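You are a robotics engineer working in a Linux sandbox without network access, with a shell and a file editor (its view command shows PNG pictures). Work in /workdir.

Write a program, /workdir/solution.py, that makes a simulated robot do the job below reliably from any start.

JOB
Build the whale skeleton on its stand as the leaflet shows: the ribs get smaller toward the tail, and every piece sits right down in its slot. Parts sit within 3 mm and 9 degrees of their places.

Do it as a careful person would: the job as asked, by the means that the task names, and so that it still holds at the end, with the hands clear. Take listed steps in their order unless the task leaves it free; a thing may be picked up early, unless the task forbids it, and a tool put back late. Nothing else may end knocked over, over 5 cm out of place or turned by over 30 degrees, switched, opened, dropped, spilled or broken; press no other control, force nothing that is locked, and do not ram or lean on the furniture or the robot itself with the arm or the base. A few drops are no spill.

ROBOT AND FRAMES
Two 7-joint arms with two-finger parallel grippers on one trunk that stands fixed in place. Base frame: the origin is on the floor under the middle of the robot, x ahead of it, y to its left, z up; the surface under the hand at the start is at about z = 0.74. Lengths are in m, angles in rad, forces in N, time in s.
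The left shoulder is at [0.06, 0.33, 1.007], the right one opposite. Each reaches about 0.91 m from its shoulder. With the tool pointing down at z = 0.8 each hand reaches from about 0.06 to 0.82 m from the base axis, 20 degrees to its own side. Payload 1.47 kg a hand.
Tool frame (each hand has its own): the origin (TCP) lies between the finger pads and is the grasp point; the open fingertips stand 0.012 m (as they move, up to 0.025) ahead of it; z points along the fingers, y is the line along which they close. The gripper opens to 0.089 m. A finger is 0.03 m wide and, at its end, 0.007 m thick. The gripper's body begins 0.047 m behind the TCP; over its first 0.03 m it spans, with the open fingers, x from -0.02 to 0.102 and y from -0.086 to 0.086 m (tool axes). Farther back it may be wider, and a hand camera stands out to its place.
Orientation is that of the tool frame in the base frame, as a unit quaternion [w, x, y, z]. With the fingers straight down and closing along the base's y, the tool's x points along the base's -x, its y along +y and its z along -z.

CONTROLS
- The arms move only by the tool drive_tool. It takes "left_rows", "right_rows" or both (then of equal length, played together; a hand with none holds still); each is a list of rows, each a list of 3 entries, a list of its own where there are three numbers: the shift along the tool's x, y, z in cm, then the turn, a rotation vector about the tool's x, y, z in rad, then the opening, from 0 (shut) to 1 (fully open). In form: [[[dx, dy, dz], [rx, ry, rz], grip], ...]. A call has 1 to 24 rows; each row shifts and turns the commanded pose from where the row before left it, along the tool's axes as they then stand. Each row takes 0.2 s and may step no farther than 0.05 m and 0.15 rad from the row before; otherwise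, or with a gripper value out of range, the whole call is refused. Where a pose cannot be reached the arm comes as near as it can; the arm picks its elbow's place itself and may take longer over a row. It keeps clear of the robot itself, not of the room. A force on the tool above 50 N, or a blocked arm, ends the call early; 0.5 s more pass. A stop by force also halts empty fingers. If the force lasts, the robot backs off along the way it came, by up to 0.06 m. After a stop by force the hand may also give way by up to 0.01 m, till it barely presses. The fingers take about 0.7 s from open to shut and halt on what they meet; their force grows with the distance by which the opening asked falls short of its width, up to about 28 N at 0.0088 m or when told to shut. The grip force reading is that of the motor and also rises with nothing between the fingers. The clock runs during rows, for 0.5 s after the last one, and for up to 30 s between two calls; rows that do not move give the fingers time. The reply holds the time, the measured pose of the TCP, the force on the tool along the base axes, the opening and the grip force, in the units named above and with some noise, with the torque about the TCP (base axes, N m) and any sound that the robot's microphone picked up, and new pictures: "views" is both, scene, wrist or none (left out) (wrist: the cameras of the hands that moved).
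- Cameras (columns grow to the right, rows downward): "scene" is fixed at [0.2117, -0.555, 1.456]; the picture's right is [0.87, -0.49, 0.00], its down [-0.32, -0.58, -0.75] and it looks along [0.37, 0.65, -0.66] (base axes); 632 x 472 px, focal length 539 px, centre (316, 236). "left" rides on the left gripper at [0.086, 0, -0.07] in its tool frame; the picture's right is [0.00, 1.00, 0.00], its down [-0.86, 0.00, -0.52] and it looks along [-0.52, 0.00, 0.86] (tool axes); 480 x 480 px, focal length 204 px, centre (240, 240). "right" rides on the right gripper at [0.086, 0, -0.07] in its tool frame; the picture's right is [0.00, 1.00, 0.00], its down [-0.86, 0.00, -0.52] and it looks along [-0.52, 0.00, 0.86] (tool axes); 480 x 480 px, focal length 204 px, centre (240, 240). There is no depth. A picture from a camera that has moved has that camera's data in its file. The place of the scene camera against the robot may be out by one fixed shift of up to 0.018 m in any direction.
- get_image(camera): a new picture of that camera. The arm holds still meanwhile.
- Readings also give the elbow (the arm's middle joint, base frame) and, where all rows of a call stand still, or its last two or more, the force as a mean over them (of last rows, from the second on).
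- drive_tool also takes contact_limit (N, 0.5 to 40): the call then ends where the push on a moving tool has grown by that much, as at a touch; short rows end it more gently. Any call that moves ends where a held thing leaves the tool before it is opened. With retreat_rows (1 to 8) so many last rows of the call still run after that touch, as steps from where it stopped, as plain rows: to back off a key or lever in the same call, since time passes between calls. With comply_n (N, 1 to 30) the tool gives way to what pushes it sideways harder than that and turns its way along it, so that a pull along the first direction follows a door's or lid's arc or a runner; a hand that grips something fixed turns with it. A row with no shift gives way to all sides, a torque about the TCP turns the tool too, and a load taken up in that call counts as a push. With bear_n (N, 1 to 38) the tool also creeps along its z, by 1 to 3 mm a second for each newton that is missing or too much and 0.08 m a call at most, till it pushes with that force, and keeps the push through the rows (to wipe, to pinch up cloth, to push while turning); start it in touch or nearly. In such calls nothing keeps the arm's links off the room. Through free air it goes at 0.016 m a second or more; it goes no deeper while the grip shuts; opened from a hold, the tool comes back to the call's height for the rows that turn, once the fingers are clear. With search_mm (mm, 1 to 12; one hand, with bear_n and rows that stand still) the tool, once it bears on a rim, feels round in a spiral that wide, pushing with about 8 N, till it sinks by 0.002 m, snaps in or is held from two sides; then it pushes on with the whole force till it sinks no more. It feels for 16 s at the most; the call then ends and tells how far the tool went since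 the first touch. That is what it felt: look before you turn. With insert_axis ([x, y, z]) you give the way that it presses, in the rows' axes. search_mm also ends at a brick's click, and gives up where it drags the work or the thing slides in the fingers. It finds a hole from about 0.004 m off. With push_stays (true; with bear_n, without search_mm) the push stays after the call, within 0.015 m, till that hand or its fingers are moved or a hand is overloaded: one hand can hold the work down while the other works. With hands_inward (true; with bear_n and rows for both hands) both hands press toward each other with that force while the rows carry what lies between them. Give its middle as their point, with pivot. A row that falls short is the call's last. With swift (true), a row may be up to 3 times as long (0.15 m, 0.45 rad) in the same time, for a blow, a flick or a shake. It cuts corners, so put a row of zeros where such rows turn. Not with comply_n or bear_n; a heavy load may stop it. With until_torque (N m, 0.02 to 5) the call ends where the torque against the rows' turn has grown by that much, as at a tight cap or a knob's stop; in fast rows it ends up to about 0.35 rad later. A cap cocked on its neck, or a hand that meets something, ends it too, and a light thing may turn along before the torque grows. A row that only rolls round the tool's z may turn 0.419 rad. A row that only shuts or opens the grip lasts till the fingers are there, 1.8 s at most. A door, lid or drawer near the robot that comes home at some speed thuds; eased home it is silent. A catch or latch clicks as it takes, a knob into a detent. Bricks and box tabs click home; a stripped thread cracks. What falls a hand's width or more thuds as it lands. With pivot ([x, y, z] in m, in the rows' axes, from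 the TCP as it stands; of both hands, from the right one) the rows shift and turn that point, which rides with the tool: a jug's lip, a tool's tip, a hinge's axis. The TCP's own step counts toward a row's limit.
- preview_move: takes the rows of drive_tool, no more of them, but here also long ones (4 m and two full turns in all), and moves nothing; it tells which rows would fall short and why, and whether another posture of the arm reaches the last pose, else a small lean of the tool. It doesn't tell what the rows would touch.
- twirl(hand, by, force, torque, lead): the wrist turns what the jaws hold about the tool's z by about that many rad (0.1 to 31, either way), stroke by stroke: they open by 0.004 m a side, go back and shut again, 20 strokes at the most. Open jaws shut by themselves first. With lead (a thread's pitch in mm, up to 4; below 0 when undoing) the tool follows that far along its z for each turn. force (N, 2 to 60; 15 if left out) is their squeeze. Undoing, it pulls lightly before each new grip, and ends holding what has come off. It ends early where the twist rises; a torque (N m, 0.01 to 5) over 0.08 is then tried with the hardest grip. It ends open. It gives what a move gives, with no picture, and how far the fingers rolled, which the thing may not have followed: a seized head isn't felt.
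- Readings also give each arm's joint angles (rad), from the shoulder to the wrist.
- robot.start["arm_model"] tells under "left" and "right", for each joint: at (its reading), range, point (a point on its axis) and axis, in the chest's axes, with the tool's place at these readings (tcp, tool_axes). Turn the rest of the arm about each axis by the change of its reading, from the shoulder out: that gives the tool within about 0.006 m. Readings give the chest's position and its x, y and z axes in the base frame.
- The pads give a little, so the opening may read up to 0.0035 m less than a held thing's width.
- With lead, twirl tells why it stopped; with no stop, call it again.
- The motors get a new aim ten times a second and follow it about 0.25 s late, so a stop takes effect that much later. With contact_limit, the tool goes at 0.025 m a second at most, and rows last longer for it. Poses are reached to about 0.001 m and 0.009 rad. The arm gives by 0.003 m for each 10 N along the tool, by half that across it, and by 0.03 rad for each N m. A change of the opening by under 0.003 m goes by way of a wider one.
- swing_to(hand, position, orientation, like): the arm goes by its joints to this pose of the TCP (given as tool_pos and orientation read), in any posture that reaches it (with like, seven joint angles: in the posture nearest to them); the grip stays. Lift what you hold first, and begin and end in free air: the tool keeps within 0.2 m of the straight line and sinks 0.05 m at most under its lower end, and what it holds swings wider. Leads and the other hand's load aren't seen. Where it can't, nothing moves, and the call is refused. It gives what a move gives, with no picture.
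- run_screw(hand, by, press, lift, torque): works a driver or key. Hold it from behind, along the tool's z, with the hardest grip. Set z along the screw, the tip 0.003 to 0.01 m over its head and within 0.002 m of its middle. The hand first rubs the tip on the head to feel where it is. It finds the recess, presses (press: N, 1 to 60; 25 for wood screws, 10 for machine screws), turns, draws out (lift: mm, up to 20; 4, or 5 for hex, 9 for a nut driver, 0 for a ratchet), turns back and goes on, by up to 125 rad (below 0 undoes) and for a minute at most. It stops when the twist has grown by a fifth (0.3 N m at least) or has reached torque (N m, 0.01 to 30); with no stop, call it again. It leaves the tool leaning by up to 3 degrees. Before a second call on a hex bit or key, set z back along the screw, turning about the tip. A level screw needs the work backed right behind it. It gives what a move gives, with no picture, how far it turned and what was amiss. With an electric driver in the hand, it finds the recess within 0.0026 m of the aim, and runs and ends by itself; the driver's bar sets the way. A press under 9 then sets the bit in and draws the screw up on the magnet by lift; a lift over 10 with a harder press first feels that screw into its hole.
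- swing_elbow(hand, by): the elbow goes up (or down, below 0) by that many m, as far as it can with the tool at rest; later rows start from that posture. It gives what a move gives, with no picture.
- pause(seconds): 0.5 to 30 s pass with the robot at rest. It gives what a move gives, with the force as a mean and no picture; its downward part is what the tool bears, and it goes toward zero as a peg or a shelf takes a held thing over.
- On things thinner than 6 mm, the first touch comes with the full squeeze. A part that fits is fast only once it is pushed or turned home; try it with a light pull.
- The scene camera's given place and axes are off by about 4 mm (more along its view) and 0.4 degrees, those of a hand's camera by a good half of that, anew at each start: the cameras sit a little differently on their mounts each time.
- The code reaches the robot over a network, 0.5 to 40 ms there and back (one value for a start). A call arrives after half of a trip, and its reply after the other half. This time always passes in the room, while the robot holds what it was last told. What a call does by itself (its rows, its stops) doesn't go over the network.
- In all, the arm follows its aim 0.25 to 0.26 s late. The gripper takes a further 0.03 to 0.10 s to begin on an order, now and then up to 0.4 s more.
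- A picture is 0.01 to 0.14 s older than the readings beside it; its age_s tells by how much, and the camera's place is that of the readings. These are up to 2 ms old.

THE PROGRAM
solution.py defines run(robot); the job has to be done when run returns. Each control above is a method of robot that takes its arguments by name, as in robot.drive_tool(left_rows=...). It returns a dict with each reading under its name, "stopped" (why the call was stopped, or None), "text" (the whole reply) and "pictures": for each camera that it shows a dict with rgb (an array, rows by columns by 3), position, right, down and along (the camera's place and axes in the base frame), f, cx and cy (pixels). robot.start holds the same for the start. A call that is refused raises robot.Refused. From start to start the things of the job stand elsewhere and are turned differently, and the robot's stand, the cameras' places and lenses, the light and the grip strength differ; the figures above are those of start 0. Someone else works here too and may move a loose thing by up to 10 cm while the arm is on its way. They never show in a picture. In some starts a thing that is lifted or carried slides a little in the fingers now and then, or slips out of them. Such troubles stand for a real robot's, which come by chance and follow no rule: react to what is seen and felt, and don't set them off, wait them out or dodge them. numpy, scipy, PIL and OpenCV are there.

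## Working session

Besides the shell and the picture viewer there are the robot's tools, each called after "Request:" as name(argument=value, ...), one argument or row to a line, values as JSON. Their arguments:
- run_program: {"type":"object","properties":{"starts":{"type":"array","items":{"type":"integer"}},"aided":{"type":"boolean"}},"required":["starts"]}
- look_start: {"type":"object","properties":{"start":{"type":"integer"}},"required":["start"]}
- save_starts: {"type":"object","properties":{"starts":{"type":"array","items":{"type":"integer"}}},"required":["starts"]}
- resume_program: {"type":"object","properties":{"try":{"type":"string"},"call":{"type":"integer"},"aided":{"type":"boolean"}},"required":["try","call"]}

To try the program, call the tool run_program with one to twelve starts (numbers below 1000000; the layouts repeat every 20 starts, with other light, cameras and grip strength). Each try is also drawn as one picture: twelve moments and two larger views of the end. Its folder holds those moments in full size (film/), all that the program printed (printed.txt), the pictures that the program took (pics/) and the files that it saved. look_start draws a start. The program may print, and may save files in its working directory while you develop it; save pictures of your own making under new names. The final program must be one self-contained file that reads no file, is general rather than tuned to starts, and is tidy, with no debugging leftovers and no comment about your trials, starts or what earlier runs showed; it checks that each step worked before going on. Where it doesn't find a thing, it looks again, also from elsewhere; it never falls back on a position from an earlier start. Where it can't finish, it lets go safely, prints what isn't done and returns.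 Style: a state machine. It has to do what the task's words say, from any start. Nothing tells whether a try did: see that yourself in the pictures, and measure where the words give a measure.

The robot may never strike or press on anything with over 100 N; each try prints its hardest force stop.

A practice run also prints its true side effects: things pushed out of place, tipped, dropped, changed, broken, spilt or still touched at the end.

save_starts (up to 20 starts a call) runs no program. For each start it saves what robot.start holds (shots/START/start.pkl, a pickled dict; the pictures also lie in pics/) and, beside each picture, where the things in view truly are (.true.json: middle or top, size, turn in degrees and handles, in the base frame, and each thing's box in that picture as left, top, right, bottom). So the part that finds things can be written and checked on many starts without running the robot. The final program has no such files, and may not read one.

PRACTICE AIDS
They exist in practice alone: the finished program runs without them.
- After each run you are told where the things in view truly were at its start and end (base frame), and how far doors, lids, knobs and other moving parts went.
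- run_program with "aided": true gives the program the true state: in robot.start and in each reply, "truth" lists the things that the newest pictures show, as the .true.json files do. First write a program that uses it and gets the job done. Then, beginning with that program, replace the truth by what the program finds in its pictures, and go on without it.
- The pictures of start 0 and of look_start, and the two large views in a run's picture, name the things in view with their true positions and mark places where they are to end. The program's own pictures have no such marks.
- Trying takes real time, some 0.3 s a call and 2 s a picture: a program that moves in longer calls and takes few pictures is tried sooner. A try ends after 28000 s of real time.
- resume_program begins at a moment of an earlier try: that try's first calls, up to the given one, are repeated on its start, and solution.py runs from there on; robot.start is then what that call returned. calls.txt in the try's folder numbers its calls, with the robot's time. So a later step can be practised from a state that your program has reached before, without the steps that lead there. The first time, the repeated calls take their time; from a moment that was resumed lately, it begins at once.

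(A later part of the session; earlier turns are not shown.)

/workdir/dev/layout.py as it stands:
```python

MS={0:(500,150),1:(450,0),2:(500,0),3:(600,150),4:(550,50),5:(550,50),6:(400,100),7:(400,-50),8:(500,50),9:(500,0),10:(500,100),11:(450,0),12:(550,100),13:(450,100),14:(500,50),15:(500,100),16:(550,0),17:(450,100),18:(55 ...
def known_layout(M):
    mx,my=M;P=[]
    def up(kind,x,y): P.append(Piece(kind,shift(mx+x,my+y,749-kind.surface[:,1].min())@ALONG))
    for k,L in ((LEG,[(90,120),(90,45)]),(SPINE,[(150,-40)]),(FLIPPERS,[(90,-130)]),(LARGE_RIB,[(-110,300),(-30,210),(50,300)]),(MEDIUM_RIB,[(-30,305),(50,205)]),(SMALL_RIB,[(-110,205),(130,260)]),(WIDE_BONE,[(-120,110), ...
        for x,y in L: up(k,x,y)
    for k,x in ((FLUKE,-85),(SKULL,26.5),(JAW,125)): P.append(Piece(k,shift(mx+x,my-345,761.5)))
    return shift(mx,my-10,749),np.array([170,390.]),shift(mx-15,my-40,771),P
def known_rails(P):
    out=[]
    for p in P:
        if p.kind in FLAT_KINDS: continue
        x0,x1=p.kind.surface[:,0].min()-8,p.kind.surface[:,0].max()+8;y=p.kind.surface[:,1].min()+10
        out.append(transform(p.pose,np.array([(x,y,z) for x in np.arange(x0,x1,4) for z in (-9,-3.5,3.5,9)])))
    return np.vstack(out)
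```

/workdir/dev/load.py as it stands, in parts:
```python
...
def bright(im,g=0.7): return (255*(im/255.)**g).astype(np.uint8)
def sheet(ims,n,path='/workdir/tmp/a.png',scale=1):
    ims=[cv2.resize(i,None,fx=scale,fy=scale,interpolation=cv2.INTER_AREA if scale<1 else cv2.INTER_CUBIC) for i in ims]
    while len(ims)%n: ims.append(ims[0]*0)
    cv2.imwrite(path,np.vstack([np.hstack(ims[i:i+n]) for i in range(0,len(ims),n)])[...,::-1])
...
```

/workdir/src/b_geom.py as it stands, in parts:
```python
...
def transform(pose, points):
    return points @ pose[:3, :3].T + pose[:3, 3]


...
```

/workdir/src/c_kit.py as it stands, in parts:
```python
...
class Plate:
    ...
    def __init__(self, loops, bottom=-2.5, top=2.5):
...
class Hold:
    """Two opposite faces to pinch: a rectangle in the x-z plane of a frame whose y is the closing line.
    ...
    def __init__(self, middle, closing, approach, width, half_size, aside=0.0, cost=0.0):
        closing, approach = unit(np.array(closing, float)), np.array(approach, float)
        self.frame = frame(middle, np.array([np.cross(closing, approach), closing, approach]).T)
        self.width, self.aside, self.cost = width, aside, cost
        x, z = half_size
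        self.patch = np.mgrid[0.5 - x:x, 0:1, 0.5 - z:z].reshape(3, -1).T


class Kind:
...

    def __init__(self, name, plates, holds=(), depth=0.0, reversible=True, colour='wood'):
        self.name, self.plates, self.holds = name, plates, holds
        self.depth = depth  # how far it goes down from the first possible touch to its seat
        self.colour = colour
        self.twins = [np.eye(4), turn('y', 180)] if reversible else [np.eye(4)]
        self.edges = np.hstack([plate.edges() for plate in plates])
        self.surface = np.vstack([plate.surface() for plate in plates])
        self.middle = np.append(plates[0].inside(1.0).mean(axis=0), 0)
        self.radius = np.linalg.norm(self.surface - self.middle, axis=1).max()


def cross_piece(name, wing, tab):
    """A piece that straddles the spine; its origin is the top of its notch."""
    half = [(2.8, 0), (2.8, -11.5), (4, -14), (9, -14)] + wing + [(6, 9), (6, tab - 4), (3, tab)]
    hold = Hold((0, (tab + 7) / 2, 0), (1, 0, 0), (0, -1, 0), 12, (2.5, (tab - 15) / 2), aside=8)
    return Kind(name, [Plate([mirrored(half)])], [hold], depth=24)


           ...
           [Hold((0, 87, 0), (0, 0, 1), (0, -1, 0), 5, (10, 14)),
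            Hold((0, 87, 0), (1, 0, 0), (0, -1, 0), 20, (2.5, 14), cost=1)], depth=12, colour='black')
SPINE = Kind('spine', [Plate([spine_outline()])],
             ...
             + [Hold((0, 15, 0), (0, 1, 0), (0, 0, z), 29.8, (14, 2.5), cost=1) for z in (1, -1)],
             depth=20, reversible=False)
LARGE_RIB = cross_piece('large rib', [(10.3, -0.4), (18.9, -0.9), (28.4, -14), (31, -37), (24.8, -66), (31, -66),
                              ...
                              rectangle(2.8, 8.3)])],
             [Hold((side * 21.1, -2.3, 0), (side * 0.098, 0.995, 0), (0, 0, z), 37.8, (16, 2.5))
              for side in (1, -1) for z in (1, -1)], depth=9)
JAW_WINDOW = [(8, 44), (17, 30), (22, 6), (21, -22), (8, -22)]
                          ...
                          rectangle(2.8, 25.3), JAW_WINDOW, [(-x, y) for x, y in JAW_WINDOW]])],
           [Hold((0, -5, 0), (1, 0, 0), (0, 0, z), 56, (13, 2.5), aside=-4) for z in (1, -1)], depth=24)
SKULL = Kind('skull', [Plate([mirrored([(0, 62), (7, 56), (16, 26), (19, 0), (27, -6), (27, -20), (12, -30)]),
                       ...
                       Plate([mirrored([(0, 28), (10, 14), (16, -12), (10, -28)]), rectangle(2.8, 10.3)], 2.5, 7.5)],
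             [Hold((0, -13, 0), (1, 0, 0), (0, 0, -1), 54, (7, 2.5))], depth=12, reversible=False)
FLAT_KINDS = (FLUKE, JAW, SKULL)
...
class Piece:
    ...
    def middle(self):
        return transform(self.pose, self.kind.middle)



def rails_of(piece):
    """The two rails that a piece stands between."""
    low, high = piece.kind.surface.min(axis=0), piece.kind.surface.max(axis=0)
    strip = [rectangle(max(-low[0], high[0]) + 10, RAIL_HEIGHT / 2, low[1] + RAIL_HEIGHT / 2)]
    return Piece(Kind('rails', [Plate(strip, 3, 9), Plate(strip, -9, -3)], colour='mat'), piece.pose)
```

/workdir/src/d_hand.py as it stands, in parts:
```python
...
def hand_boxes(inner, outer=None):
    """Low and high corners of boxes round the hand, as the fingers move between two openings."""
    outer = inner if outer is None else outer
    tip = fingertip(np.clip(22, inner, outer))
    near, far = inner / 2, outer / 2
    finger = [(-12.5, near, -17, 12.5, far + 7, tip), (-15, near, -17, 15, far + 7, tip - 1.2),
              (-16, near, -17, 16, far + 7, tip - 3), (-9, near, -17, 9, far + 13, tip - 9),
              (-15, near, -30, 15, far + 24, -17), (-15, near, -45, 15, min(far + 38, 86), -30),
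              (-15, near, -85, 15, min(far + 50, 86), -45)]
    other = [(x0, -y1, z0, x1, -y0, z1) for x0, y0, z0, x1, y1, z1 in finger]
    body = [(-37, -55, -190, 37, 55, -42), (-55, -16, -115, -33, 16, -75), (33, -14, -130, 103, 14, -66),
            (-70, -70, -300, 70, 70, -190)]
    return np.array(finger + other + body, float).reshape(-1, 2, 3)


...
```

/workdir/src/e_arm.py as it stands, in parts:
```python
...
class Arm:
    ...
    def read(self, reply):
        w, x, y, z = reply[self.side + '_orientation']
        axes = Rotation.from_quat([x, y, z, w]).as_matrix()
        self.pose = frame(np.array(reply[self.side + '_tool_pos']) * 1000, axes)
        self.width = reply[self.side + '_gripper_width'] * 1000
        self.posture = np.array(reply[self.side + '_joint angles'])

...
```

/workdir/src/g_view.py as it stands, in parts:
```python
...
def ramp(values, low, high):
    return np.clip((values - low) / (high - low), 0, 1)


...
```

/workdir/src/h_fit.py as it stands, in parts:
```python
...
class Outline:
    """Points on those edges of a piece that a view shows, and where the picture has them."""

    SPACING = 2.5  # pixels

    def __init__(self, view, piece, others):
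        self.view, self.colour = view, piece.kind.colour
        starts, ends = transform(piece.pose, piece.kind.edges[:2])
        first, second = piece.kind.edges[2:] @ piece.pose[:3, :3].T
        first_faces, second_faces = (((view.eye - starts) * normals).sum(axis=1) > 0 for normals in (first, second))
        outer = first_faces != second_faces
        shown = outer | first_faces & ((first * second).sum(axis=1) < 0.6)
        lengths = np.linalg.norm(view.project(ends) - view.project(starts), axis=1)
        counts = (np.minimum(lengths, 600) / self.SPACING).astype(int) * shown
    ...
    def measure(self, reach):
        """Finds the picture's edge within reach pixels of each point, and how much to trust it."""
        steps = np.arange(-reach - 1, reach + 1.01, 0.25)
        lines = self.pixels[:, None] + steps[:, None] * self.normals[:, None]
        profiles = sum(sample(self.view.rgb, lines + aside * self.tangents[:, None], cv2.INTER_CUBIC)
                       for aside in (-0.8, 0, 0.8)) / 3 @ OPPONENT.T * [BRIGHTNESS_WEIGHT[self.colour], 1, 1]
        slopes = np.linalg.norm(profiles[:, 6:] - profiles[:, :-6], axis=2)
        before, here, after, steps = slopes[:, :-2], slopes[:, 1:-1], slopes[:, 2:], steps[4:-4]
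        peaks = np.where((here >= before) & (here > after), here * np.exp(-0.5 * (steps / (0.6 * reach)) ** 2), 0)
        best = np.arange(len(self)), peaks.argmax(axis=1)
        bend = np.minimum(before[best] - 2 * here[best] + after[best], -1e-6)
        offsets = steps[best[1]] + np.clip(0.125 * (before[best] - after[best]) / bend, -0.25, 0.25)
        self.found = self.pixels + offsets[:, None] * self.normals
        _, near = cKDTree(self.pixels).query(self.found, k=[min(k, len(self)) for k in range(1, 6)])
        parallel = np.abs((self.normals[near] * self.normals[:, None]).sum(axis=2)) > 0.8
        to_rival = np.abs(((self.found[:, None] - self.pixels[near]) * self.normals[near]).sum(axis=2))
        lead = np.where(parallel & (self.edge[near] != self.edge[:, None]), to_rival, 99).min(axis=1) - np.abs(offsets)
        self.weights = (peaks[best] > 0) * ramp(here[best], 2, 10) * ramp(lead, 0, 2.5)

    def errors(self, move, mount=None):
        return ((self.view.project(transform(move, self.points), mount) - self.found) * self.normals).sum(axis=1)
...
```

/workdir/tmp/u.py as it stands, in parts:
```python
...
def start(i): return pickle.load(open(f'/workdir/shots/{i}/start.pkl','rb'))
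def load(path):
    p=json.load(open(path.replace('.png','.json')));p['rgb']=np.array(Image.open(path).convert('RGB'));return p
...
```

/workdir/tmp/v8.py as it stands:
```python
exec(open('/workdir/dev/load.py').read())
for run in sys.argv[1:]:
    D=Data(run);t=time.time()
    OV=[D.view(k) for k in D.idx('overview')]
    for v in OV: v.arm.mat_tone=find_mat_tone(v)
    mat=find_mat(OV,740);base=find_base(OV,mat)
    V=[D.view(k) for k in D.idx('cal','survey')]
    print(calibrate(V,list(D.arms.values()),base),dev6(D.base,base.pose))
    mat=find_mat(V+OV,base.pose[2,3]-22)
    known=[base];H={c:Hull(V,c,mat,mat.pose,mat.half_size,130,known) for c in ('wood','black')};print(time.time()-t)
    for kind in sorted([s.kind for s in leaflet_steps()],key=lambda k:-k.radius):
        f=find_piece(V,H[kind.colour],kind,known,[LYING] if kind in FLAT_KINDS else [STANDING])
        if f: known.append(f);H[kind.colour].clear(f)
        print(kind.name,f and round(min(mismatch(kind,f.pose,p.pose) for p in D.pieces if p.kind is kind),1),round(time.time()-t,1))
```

View /workdir/tmp/a.png

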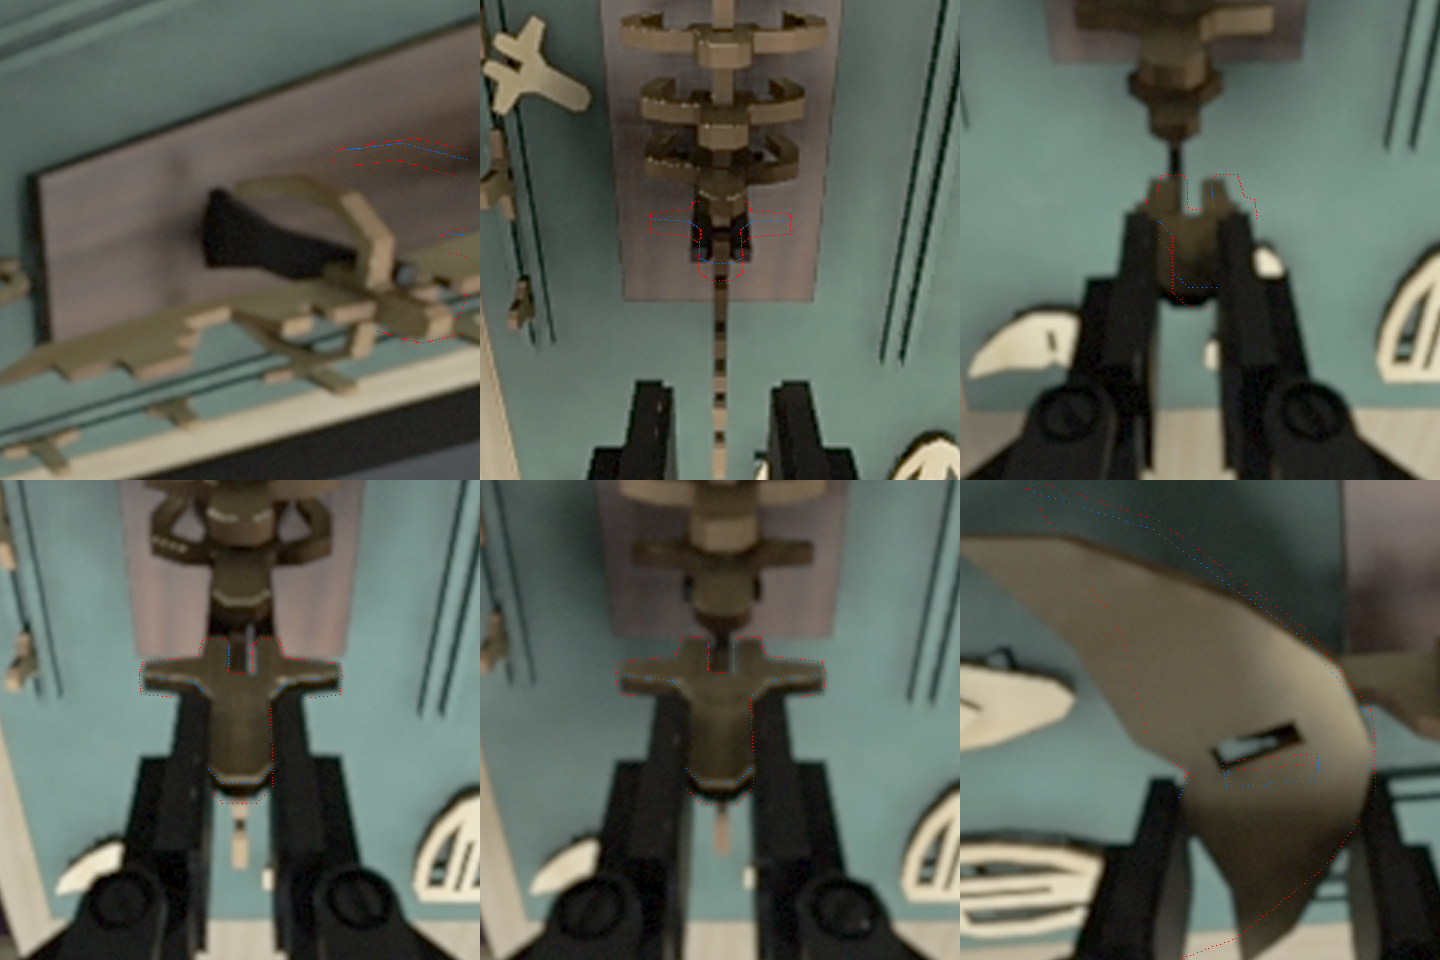

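```bash
cd /workdir; cat > tmp/w4.py <<'E'
exec(open('/workdir/dev/load.py').read())
ims=[]
for s in range(20):
    st=pickle.load(open(f'shots/{s}/start.pkl','rb'))
    print(s,MS[s],np.array(st['left_tool_pos'])*1000,np.array(st['right_tool_pos'])*1000,np.round(st['left_orientation'],2))
    ims.append(np.asarray(st['pictures']['scene']['rgb']))
print(np.degrees(st['arm_model']['left']['range']))
ims=[cv2.resize(bright(i,0.75),(375,280),interpolation=cv2.INTER_AREA) for i in ims]
sheet(ims,4)
E
python3 tmp/w4.py
```

```text
0 (500, 150) [ 447.5  433.8 1014.9] [ 462.1  -25.9 1101.1] [0. 0. 1. 0.]
1 (450, 0) [ 412.5  209.8 1054.1] [ 439.5 -144.9 1007.5] [0. 0. 1. 0.]
2 (500, 0) [ 425.   182.9 1017. ] [ 446.3 -123.1 1048.3] [0. 0. 1. 0.]
3 (600, 150) [ 368.2  280.8 1094.3] [ 457.5  -69.9 1008.3] [0. 0. 1. 0.]
4 (550, 50) [ 384.8  257.  1094.2] [ 386.9  -62.3 1085.4] [0. 0. 1. 0.]
5 (550, 50) [ 308.   644.6 1100.1] [ 448.6 -113.9 1012.9] [0. 0. 1. 0.]
6 (400, 100) [ 457.4  449.  1009.5] [ 390.7  -24.5 1091.8] [0. 0. 1. 0.]
7 (400, -50) [ 365.2  141.4 1093.3] [ 409.8 -215.3 1033.9] [0. 0. 1. 0.]
8 (500, 50) [ 391.8  246.4 1093.5] [ 455.7  -79.2 1048.4] [ 0. -0.  1.  0.]
9 (500, 0) [ 398.   235.8 1050.2] [ 426.1 -180.2 1018. ] [0. 0. 1. 0.]
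10 (500, 100) [ 461.8  300.9 1013.7] [ 383.3  -79.2 1091. ] [0. 0. 1. 0.]
11 (450, 0) [ 470.   303.4 1042.4] [ 433.4 -162.5 1051.6] [ 0. -0.  1.  0.]
12 (550, 100) [ 418.8  348.1 1017.1] [ 390.2  -35.6 1069.5] [0. 0. 1. 0.]
13 (450, 100) [ 384.3  257.6 1100.4] [558.8 -14.2 994.9] [0. 0. 1. 0.]
14 (500, 50) [ 391.8  246.7 1050.9] [ 376.1 -109.6 1094.2] [0. 0. 1. 0.]
15 (500, 100) [ 350.9  301.8 1098.5] [ 385.8  -68.5 1055.3] [0. 0. 1. 0.]
16 (550, 0) [ 419.3  195.9 1087.7] [ 435.2 -157.6  992.3] [0. 0. 1. 0.]
17 (450, 100) [ 383.2  335.5 1099.9] [ 459.1  -58.6 1014.4] [ 0. -0.  1.  0.]
18 (550, 0) [ 474.4  245.8 1012.2] [ 377.7 -103.7 1075.8] [0. 0. 1. 0.]
19 (450, -50) [429.5 172.5 999. ] [ 356.1 -163.  1092.9] [0. 0. 1. 0.]
[[-175.  175.]
 [-116.  118.]
 [-175.  175.]
 [  -3.  181.]
 [-175.  175.]
 [ -95.  178.]
 [-175.  175.]]
```

View /workdir/tmp/a.png

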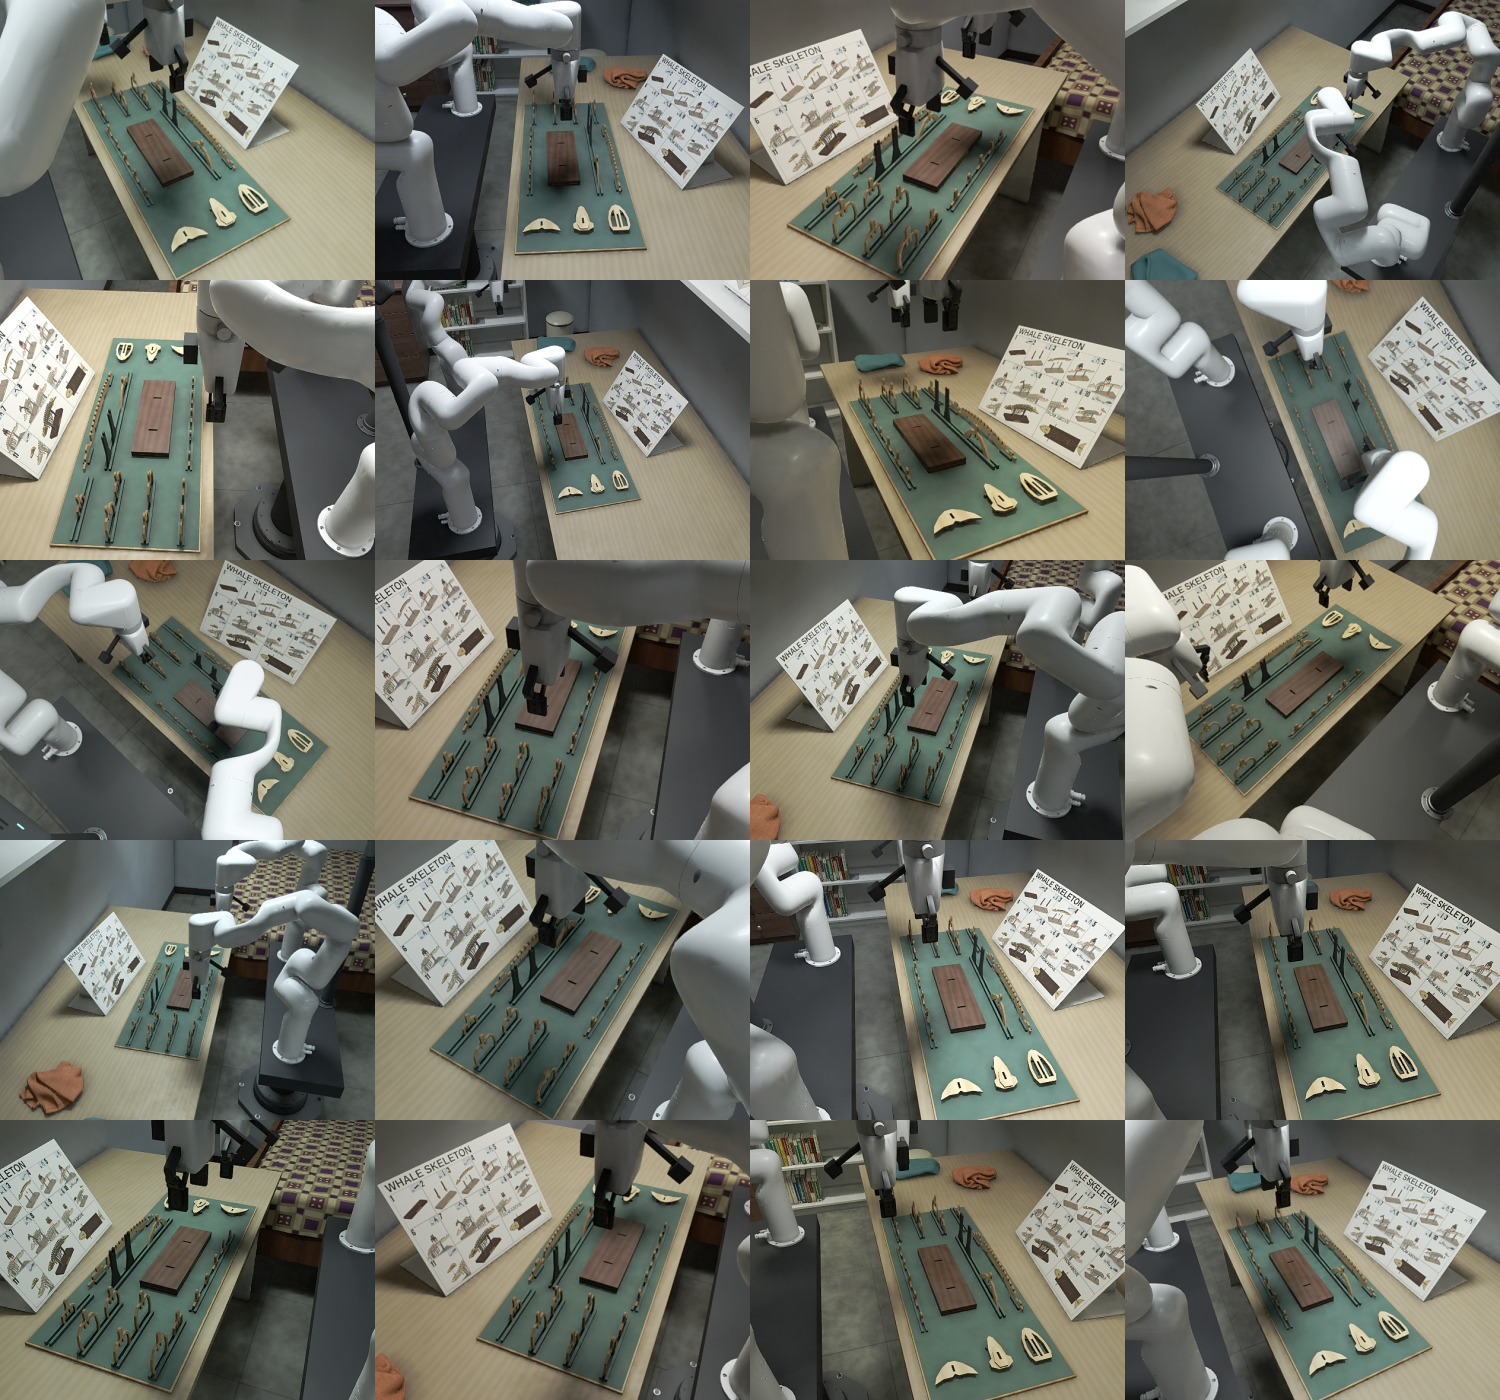

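```bash
cd /workdir; python3 - <<'E'
import pickle,numpy as np
for s in range(20):
    st=pickle.load(open(f'shots/{s}/start.pkl','rb'));print(s,np.round(np.array(st['pictures']['scene']['position'])*1000),end='; ')
E
cp -r src tmp/src_bak1
python3 - <<'E'
import re
def sub(path,old,new):
    s=open(path).read();assert s.count(old)==1,(path,old,s.count(old));open(path,'w').write(s.replace(old,new))
k='/workdir/src/c_kit.py'
sub(k,"""    def __init__(self, name, plates, holds=(), depth=0.0, reversible=True, colour='wood'):
        self.name, self.plates, self.holds = name, plates, holds
        self.depth = depth  # how far it goes down from the first possible touch to its seat
        self.colour = colour
""","""    def __init__(self, name, plates, holds=(), ledges=(0,), reversible=True, colour='wood'):
        self.name, self.plates, self.holds, self.colour = name, plates, holds, colour
        self.ledges = ledges  # the heights over its seat at which it can catch on its way in
        self.depth = max(ledges)
""")
sub(k,"[hold], depth=24)","[hold], ledges=(24, 10))")
sub(k,"depth=12, colour='black')","ledges=(12,), colour='black')")
sub(k,"depth=20, reversible=False)","ledges=(20, 8), reversible=False)")
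sub(k,"""             [Hold((side * 21.1, -2.3, 0), (side * 0.098, 0.995, 0), (0, 0, z), 37.8, (16, 2.5))
              for side in (1, -1) for z in (1, -1)], depth=9)""","""             [Hold((side * 14.4, -4.8, 0), (side * 0.6, 0.8, 0), (0, 0, z), 32, (2.5, 2.5))
              for side in (1, -1) for z in (1, -1)], ledges=(9,))""")
sub(k,"for z in (1, -1)], depth=24)","for z in (1, -1)], ledges=(24, 12))")
sub(k,"depth=12, reversible=False)","ledges=(12,), reversible=False)")
sub(k,"""        return transform(self.pose, self.kind.middle)



def rails_of""","""        return transform(self.pose, self.kind.middle)

    @property
    def surface(self):
        return transform(self.pose, self.kind.surface)


def rails_of""")
sub(k,"max(-low[0], high[0]) + 10,","max(-low[0], high[0]) + 30,")
sub('/workdir/src/d_hand.py',"""    body = [(-37, -55, -190, 37, 55, -42), (-55, -16, -115, -33, 16, -75), (33, -14, -130, 103, 14, -66),
""","""    body = [(-39, -57, -190, 39, 57, -41), (-58, -18, -115, -33, 18, -72), (33, -17, -130, 106, 17, -63),
""")
h='/workdir/src/h_fit.py'
sub(h,"""        self.weights = (peaks[best] > 0) * ramp(here[best], 2, 10) * ramp(lead, 0, 2.5)
""","""        self.weights = (peaks[best] > 0) * ramp(here[best], 2, 10) * ramp(lead, 0, 2.5)
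        self.weights /= 1 + self.SHARED_ERROR * np.bincount(self.edge, self.weights)[self.edge]
""")
sub(h,"""    SPACING = 2.5  # pixels
""","""    SPACING = 2.5  # pixels
    SHARED_ERROR = 0.15  # the part of a point's variance that all points of its edge have in common
""")
E
python3 tmp/w2.py 013_start3 | sort -k3,3 -s | head -36; python3 tmp/v8.py 013_start7 | grep -v dbg
```

```text
0 [ 212. -555. 1456.]; 1 [  375. -1073.  1539.]; 2 [ 100.  696. 1392.]; 3 [ -56.  975. 2180.]; 4 [ 431.  701. 1539.]; 5 [  256. -1204.  1984.]; 6 [  94. -706. 1230.]; 7 [ 264. -146. 1795.]; 8 [ 140. -203. 2101.]; 9 [ 248.  666. 1498.]; 10 [ 180. 1047. 1672.]; 11 [   4.  412. 1609.]; 12 [ 232. 1405. 1896.]; 13 [ 127.  682. 1533.]; 14 [ 298. -683. 1436.]; 15 [ 299. -625. 1434.]; 16 [ 240.  711. 1359.]; 17 [ 243.  844. 1457.]; 18 [ 318. -755. 1442.]; 19 [ 150. -768. 1409.];  23 l above  front leg                [0.01 0.   0.29] [ 0.21  0.13 -0.01] s0.48 n88
 29 l above  rear leg                 [-0.05 -0.13  0.1 ] [-0.17 -0.1  -0.07] s0.49 n86
 35 l above  spine                    [-0.52 -0.13 -0.19] [ 0.02  0.01 -0.02] s0.58 n357
 44 l above  large rib in notch 2     [-0.32 -0.17 -0.24] [-0.16  0.3  -0.06] s0.68 n215
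 51 l above  large rib in notch 3     [-0.45 -0.09 -0.04] [-0.05 -0.53 -0.  ] s0.62 n208
 58 l above  large rib in notch 4     [-0.42 -0.09  0.09] [ 0.01  0.13 -0.11] s0.68 n201
 65 l above  medium rib in notch 5    [-0.37 -0.03 -0.07] [-0.14 -0.1  -0.1 ] s0.61 n187
 72 l above  medium rib in notch 6    [-0.31 -0.02  0.32] [ 0.11 -0.83 -0.05] s0.61 n178
 79 l above  small rib in notch 7     [-0.27 -0.23  0.96] [ 0.12 -1.57 -0.11] s0.55 n157
 86 l above  small rib in notch 8     [-0.07 -0.27  1.12] [ 0.27 -1.56 -0.14] s0.58 n150
 93 l above  flipper piece in notch 1 [-0.22  0.12 -0.71] [-0.32 -0.05  0.05] s0.83 n239
100 l above  wide tail bone in notch  [-0.17  0.08  2.05] [-0.13 -2.21  0.02] s0.57 n95
105 r above  wide tail bone in notch  [-0.2   0.16  2.07] [-0.14 -3.49  0.12] s0.56 n100
112 r above  wide tail bone in notch  [-0.24  0.08 -0.15] [-0.03 -0.79  0.13] s0.52 n98
118 r above  narrow tail bone in notc [-0.06  0.1  -0.96] [-0.08  0.02  0.1 ] s0.46 n57
125 l above  narrow tail bone in notc [-0.25 -0.05  0.44] [ 0.05 -1.57 -0.15] s0.40 n53
130 r above  fluke                    [-0.28 -0.1  -1.91] [-0.04  0.17 -0.43] s0.18 n244
136 r above  jaw                      [ 0.22  0.24 -0.21] [-0.01  1.49 -0.15] s0.72 n614
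141 r above  skull                    [ 0.01  0.66 -0.1 ] [-0.07  0.8  -0.16] s0.75 n374
 25 l done   front leg                [-0.12  0.15  0.04] [-0.11 -0.29  0.15] s0.56 n100 off18: s-0.25
 31 l done   rear leg                 [ 0.04  0.   -1.65] [-0.1   0.48 -0.02] s0.65 n66 off18: s-0.22
 38 l done   spine                    [-0.54 -0.13 -0.2 ] [0.03 0.65 0.13] s0.74 n352 off18: s0.70
 47 l done   large rib in notch 2     [-0.08  0.   -1.16] [-0.45  0.04  0.2 ] s0.59 n142 off18: s-0.24
 54 l done   large rib in notch 3     [-0.07 -0.22 -0.61] [-0.54 -0.25  0.24] s0.55 n116 off18: s-0.23
 61 l done   large rib in notch 4     [-0.09 -0.14 -1.55] [-0.56 -0.05  0.25] s0.42 n124 off18: s-0.22
 68 l done   medium rib in notch 5    [-0.06 -0.18 -1.16] [-1.06  0.03  0.16] s0.41 n94 off18: s-0.15
 75 l done   medium rib in notch 6    [-0.24 -0.16 -0.78] [-0.62 -0.11 -0.09] s0.40 n90 off18: s-0.15
 82 l done   small rib in notch 7     [-0.01  0.02 -1.64] [-0.15  0.32  0.07] s0.44 n76 off18: s-0.10
 89 l done   small rib in notch 8     [-0.25 -0.09 -1.05] [-0.14 -0.3  -0.21] s0.38 n79 off18: s-0.16
 96 l done   flipper piece in notch 1 [-0.11 -0.24 -0.04] [ 0.21 -0.1   0.19] s0.75 n173 off18: s0.19
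103 l done   wide tail bone in notch  [ 0.04 -0.16 -0.63] [-0.78 -0.18  0.07] s0.37 n66 off18: s-0.20
108 r done   wide tail bone in notch  [-0.45 -0.03 -0.75] [-0.27  0.19  0.07] s0.36 n63 off18: s-0.21
115 r done   wide tail bone in notch  [-0.31 -0.26 -0.34] [-0.12  0.32  0.22] s0.50 n67 off18: s-0.21
121 r done   narrow tail bone in notc [-0.54 -0.1  -0.36] [-0.12  0.03 -0.08] s0.50 n35 off18: s-0.18
128 l done   narrow tail bone in notc [ 0.1  -0.16 -1.03] [-0.6   0.01 -0.25] s0.46 n35 off18: s-0.21
133 r done   fluke                    [ 0.39 -0.26  2.72] [ 0.15  0.2  -0.51] s-0.14 n189 off18: s-0.19
0.8625188158554943 [ 0.12  0.18 -0.01 -0.01 -0.   -0.  ]
5.843000173568726
spine 0.4 7.0
flipper piece 0.4 7.6
leg 0.4 8.2
leg 0.4 8.9
large rib 0.4 9.5
large rib 0.2 10.0
large rib 0.6 10.6
skull 0.8 12.1
fluke 0.4 13.2
jaw 0.5 14.6
medium rib 0.4 15.2
medium rib 0.3 15.9
small rib 0.4 16.5
small rib 0.6 17.1
wide tail bone 0.2 17.6
wide tail bone 0.2 18.2
wide tail bone 0.4 18.8
narrow tail bone 0.4 19.3
narrow tail bone 0.3 19.9
```

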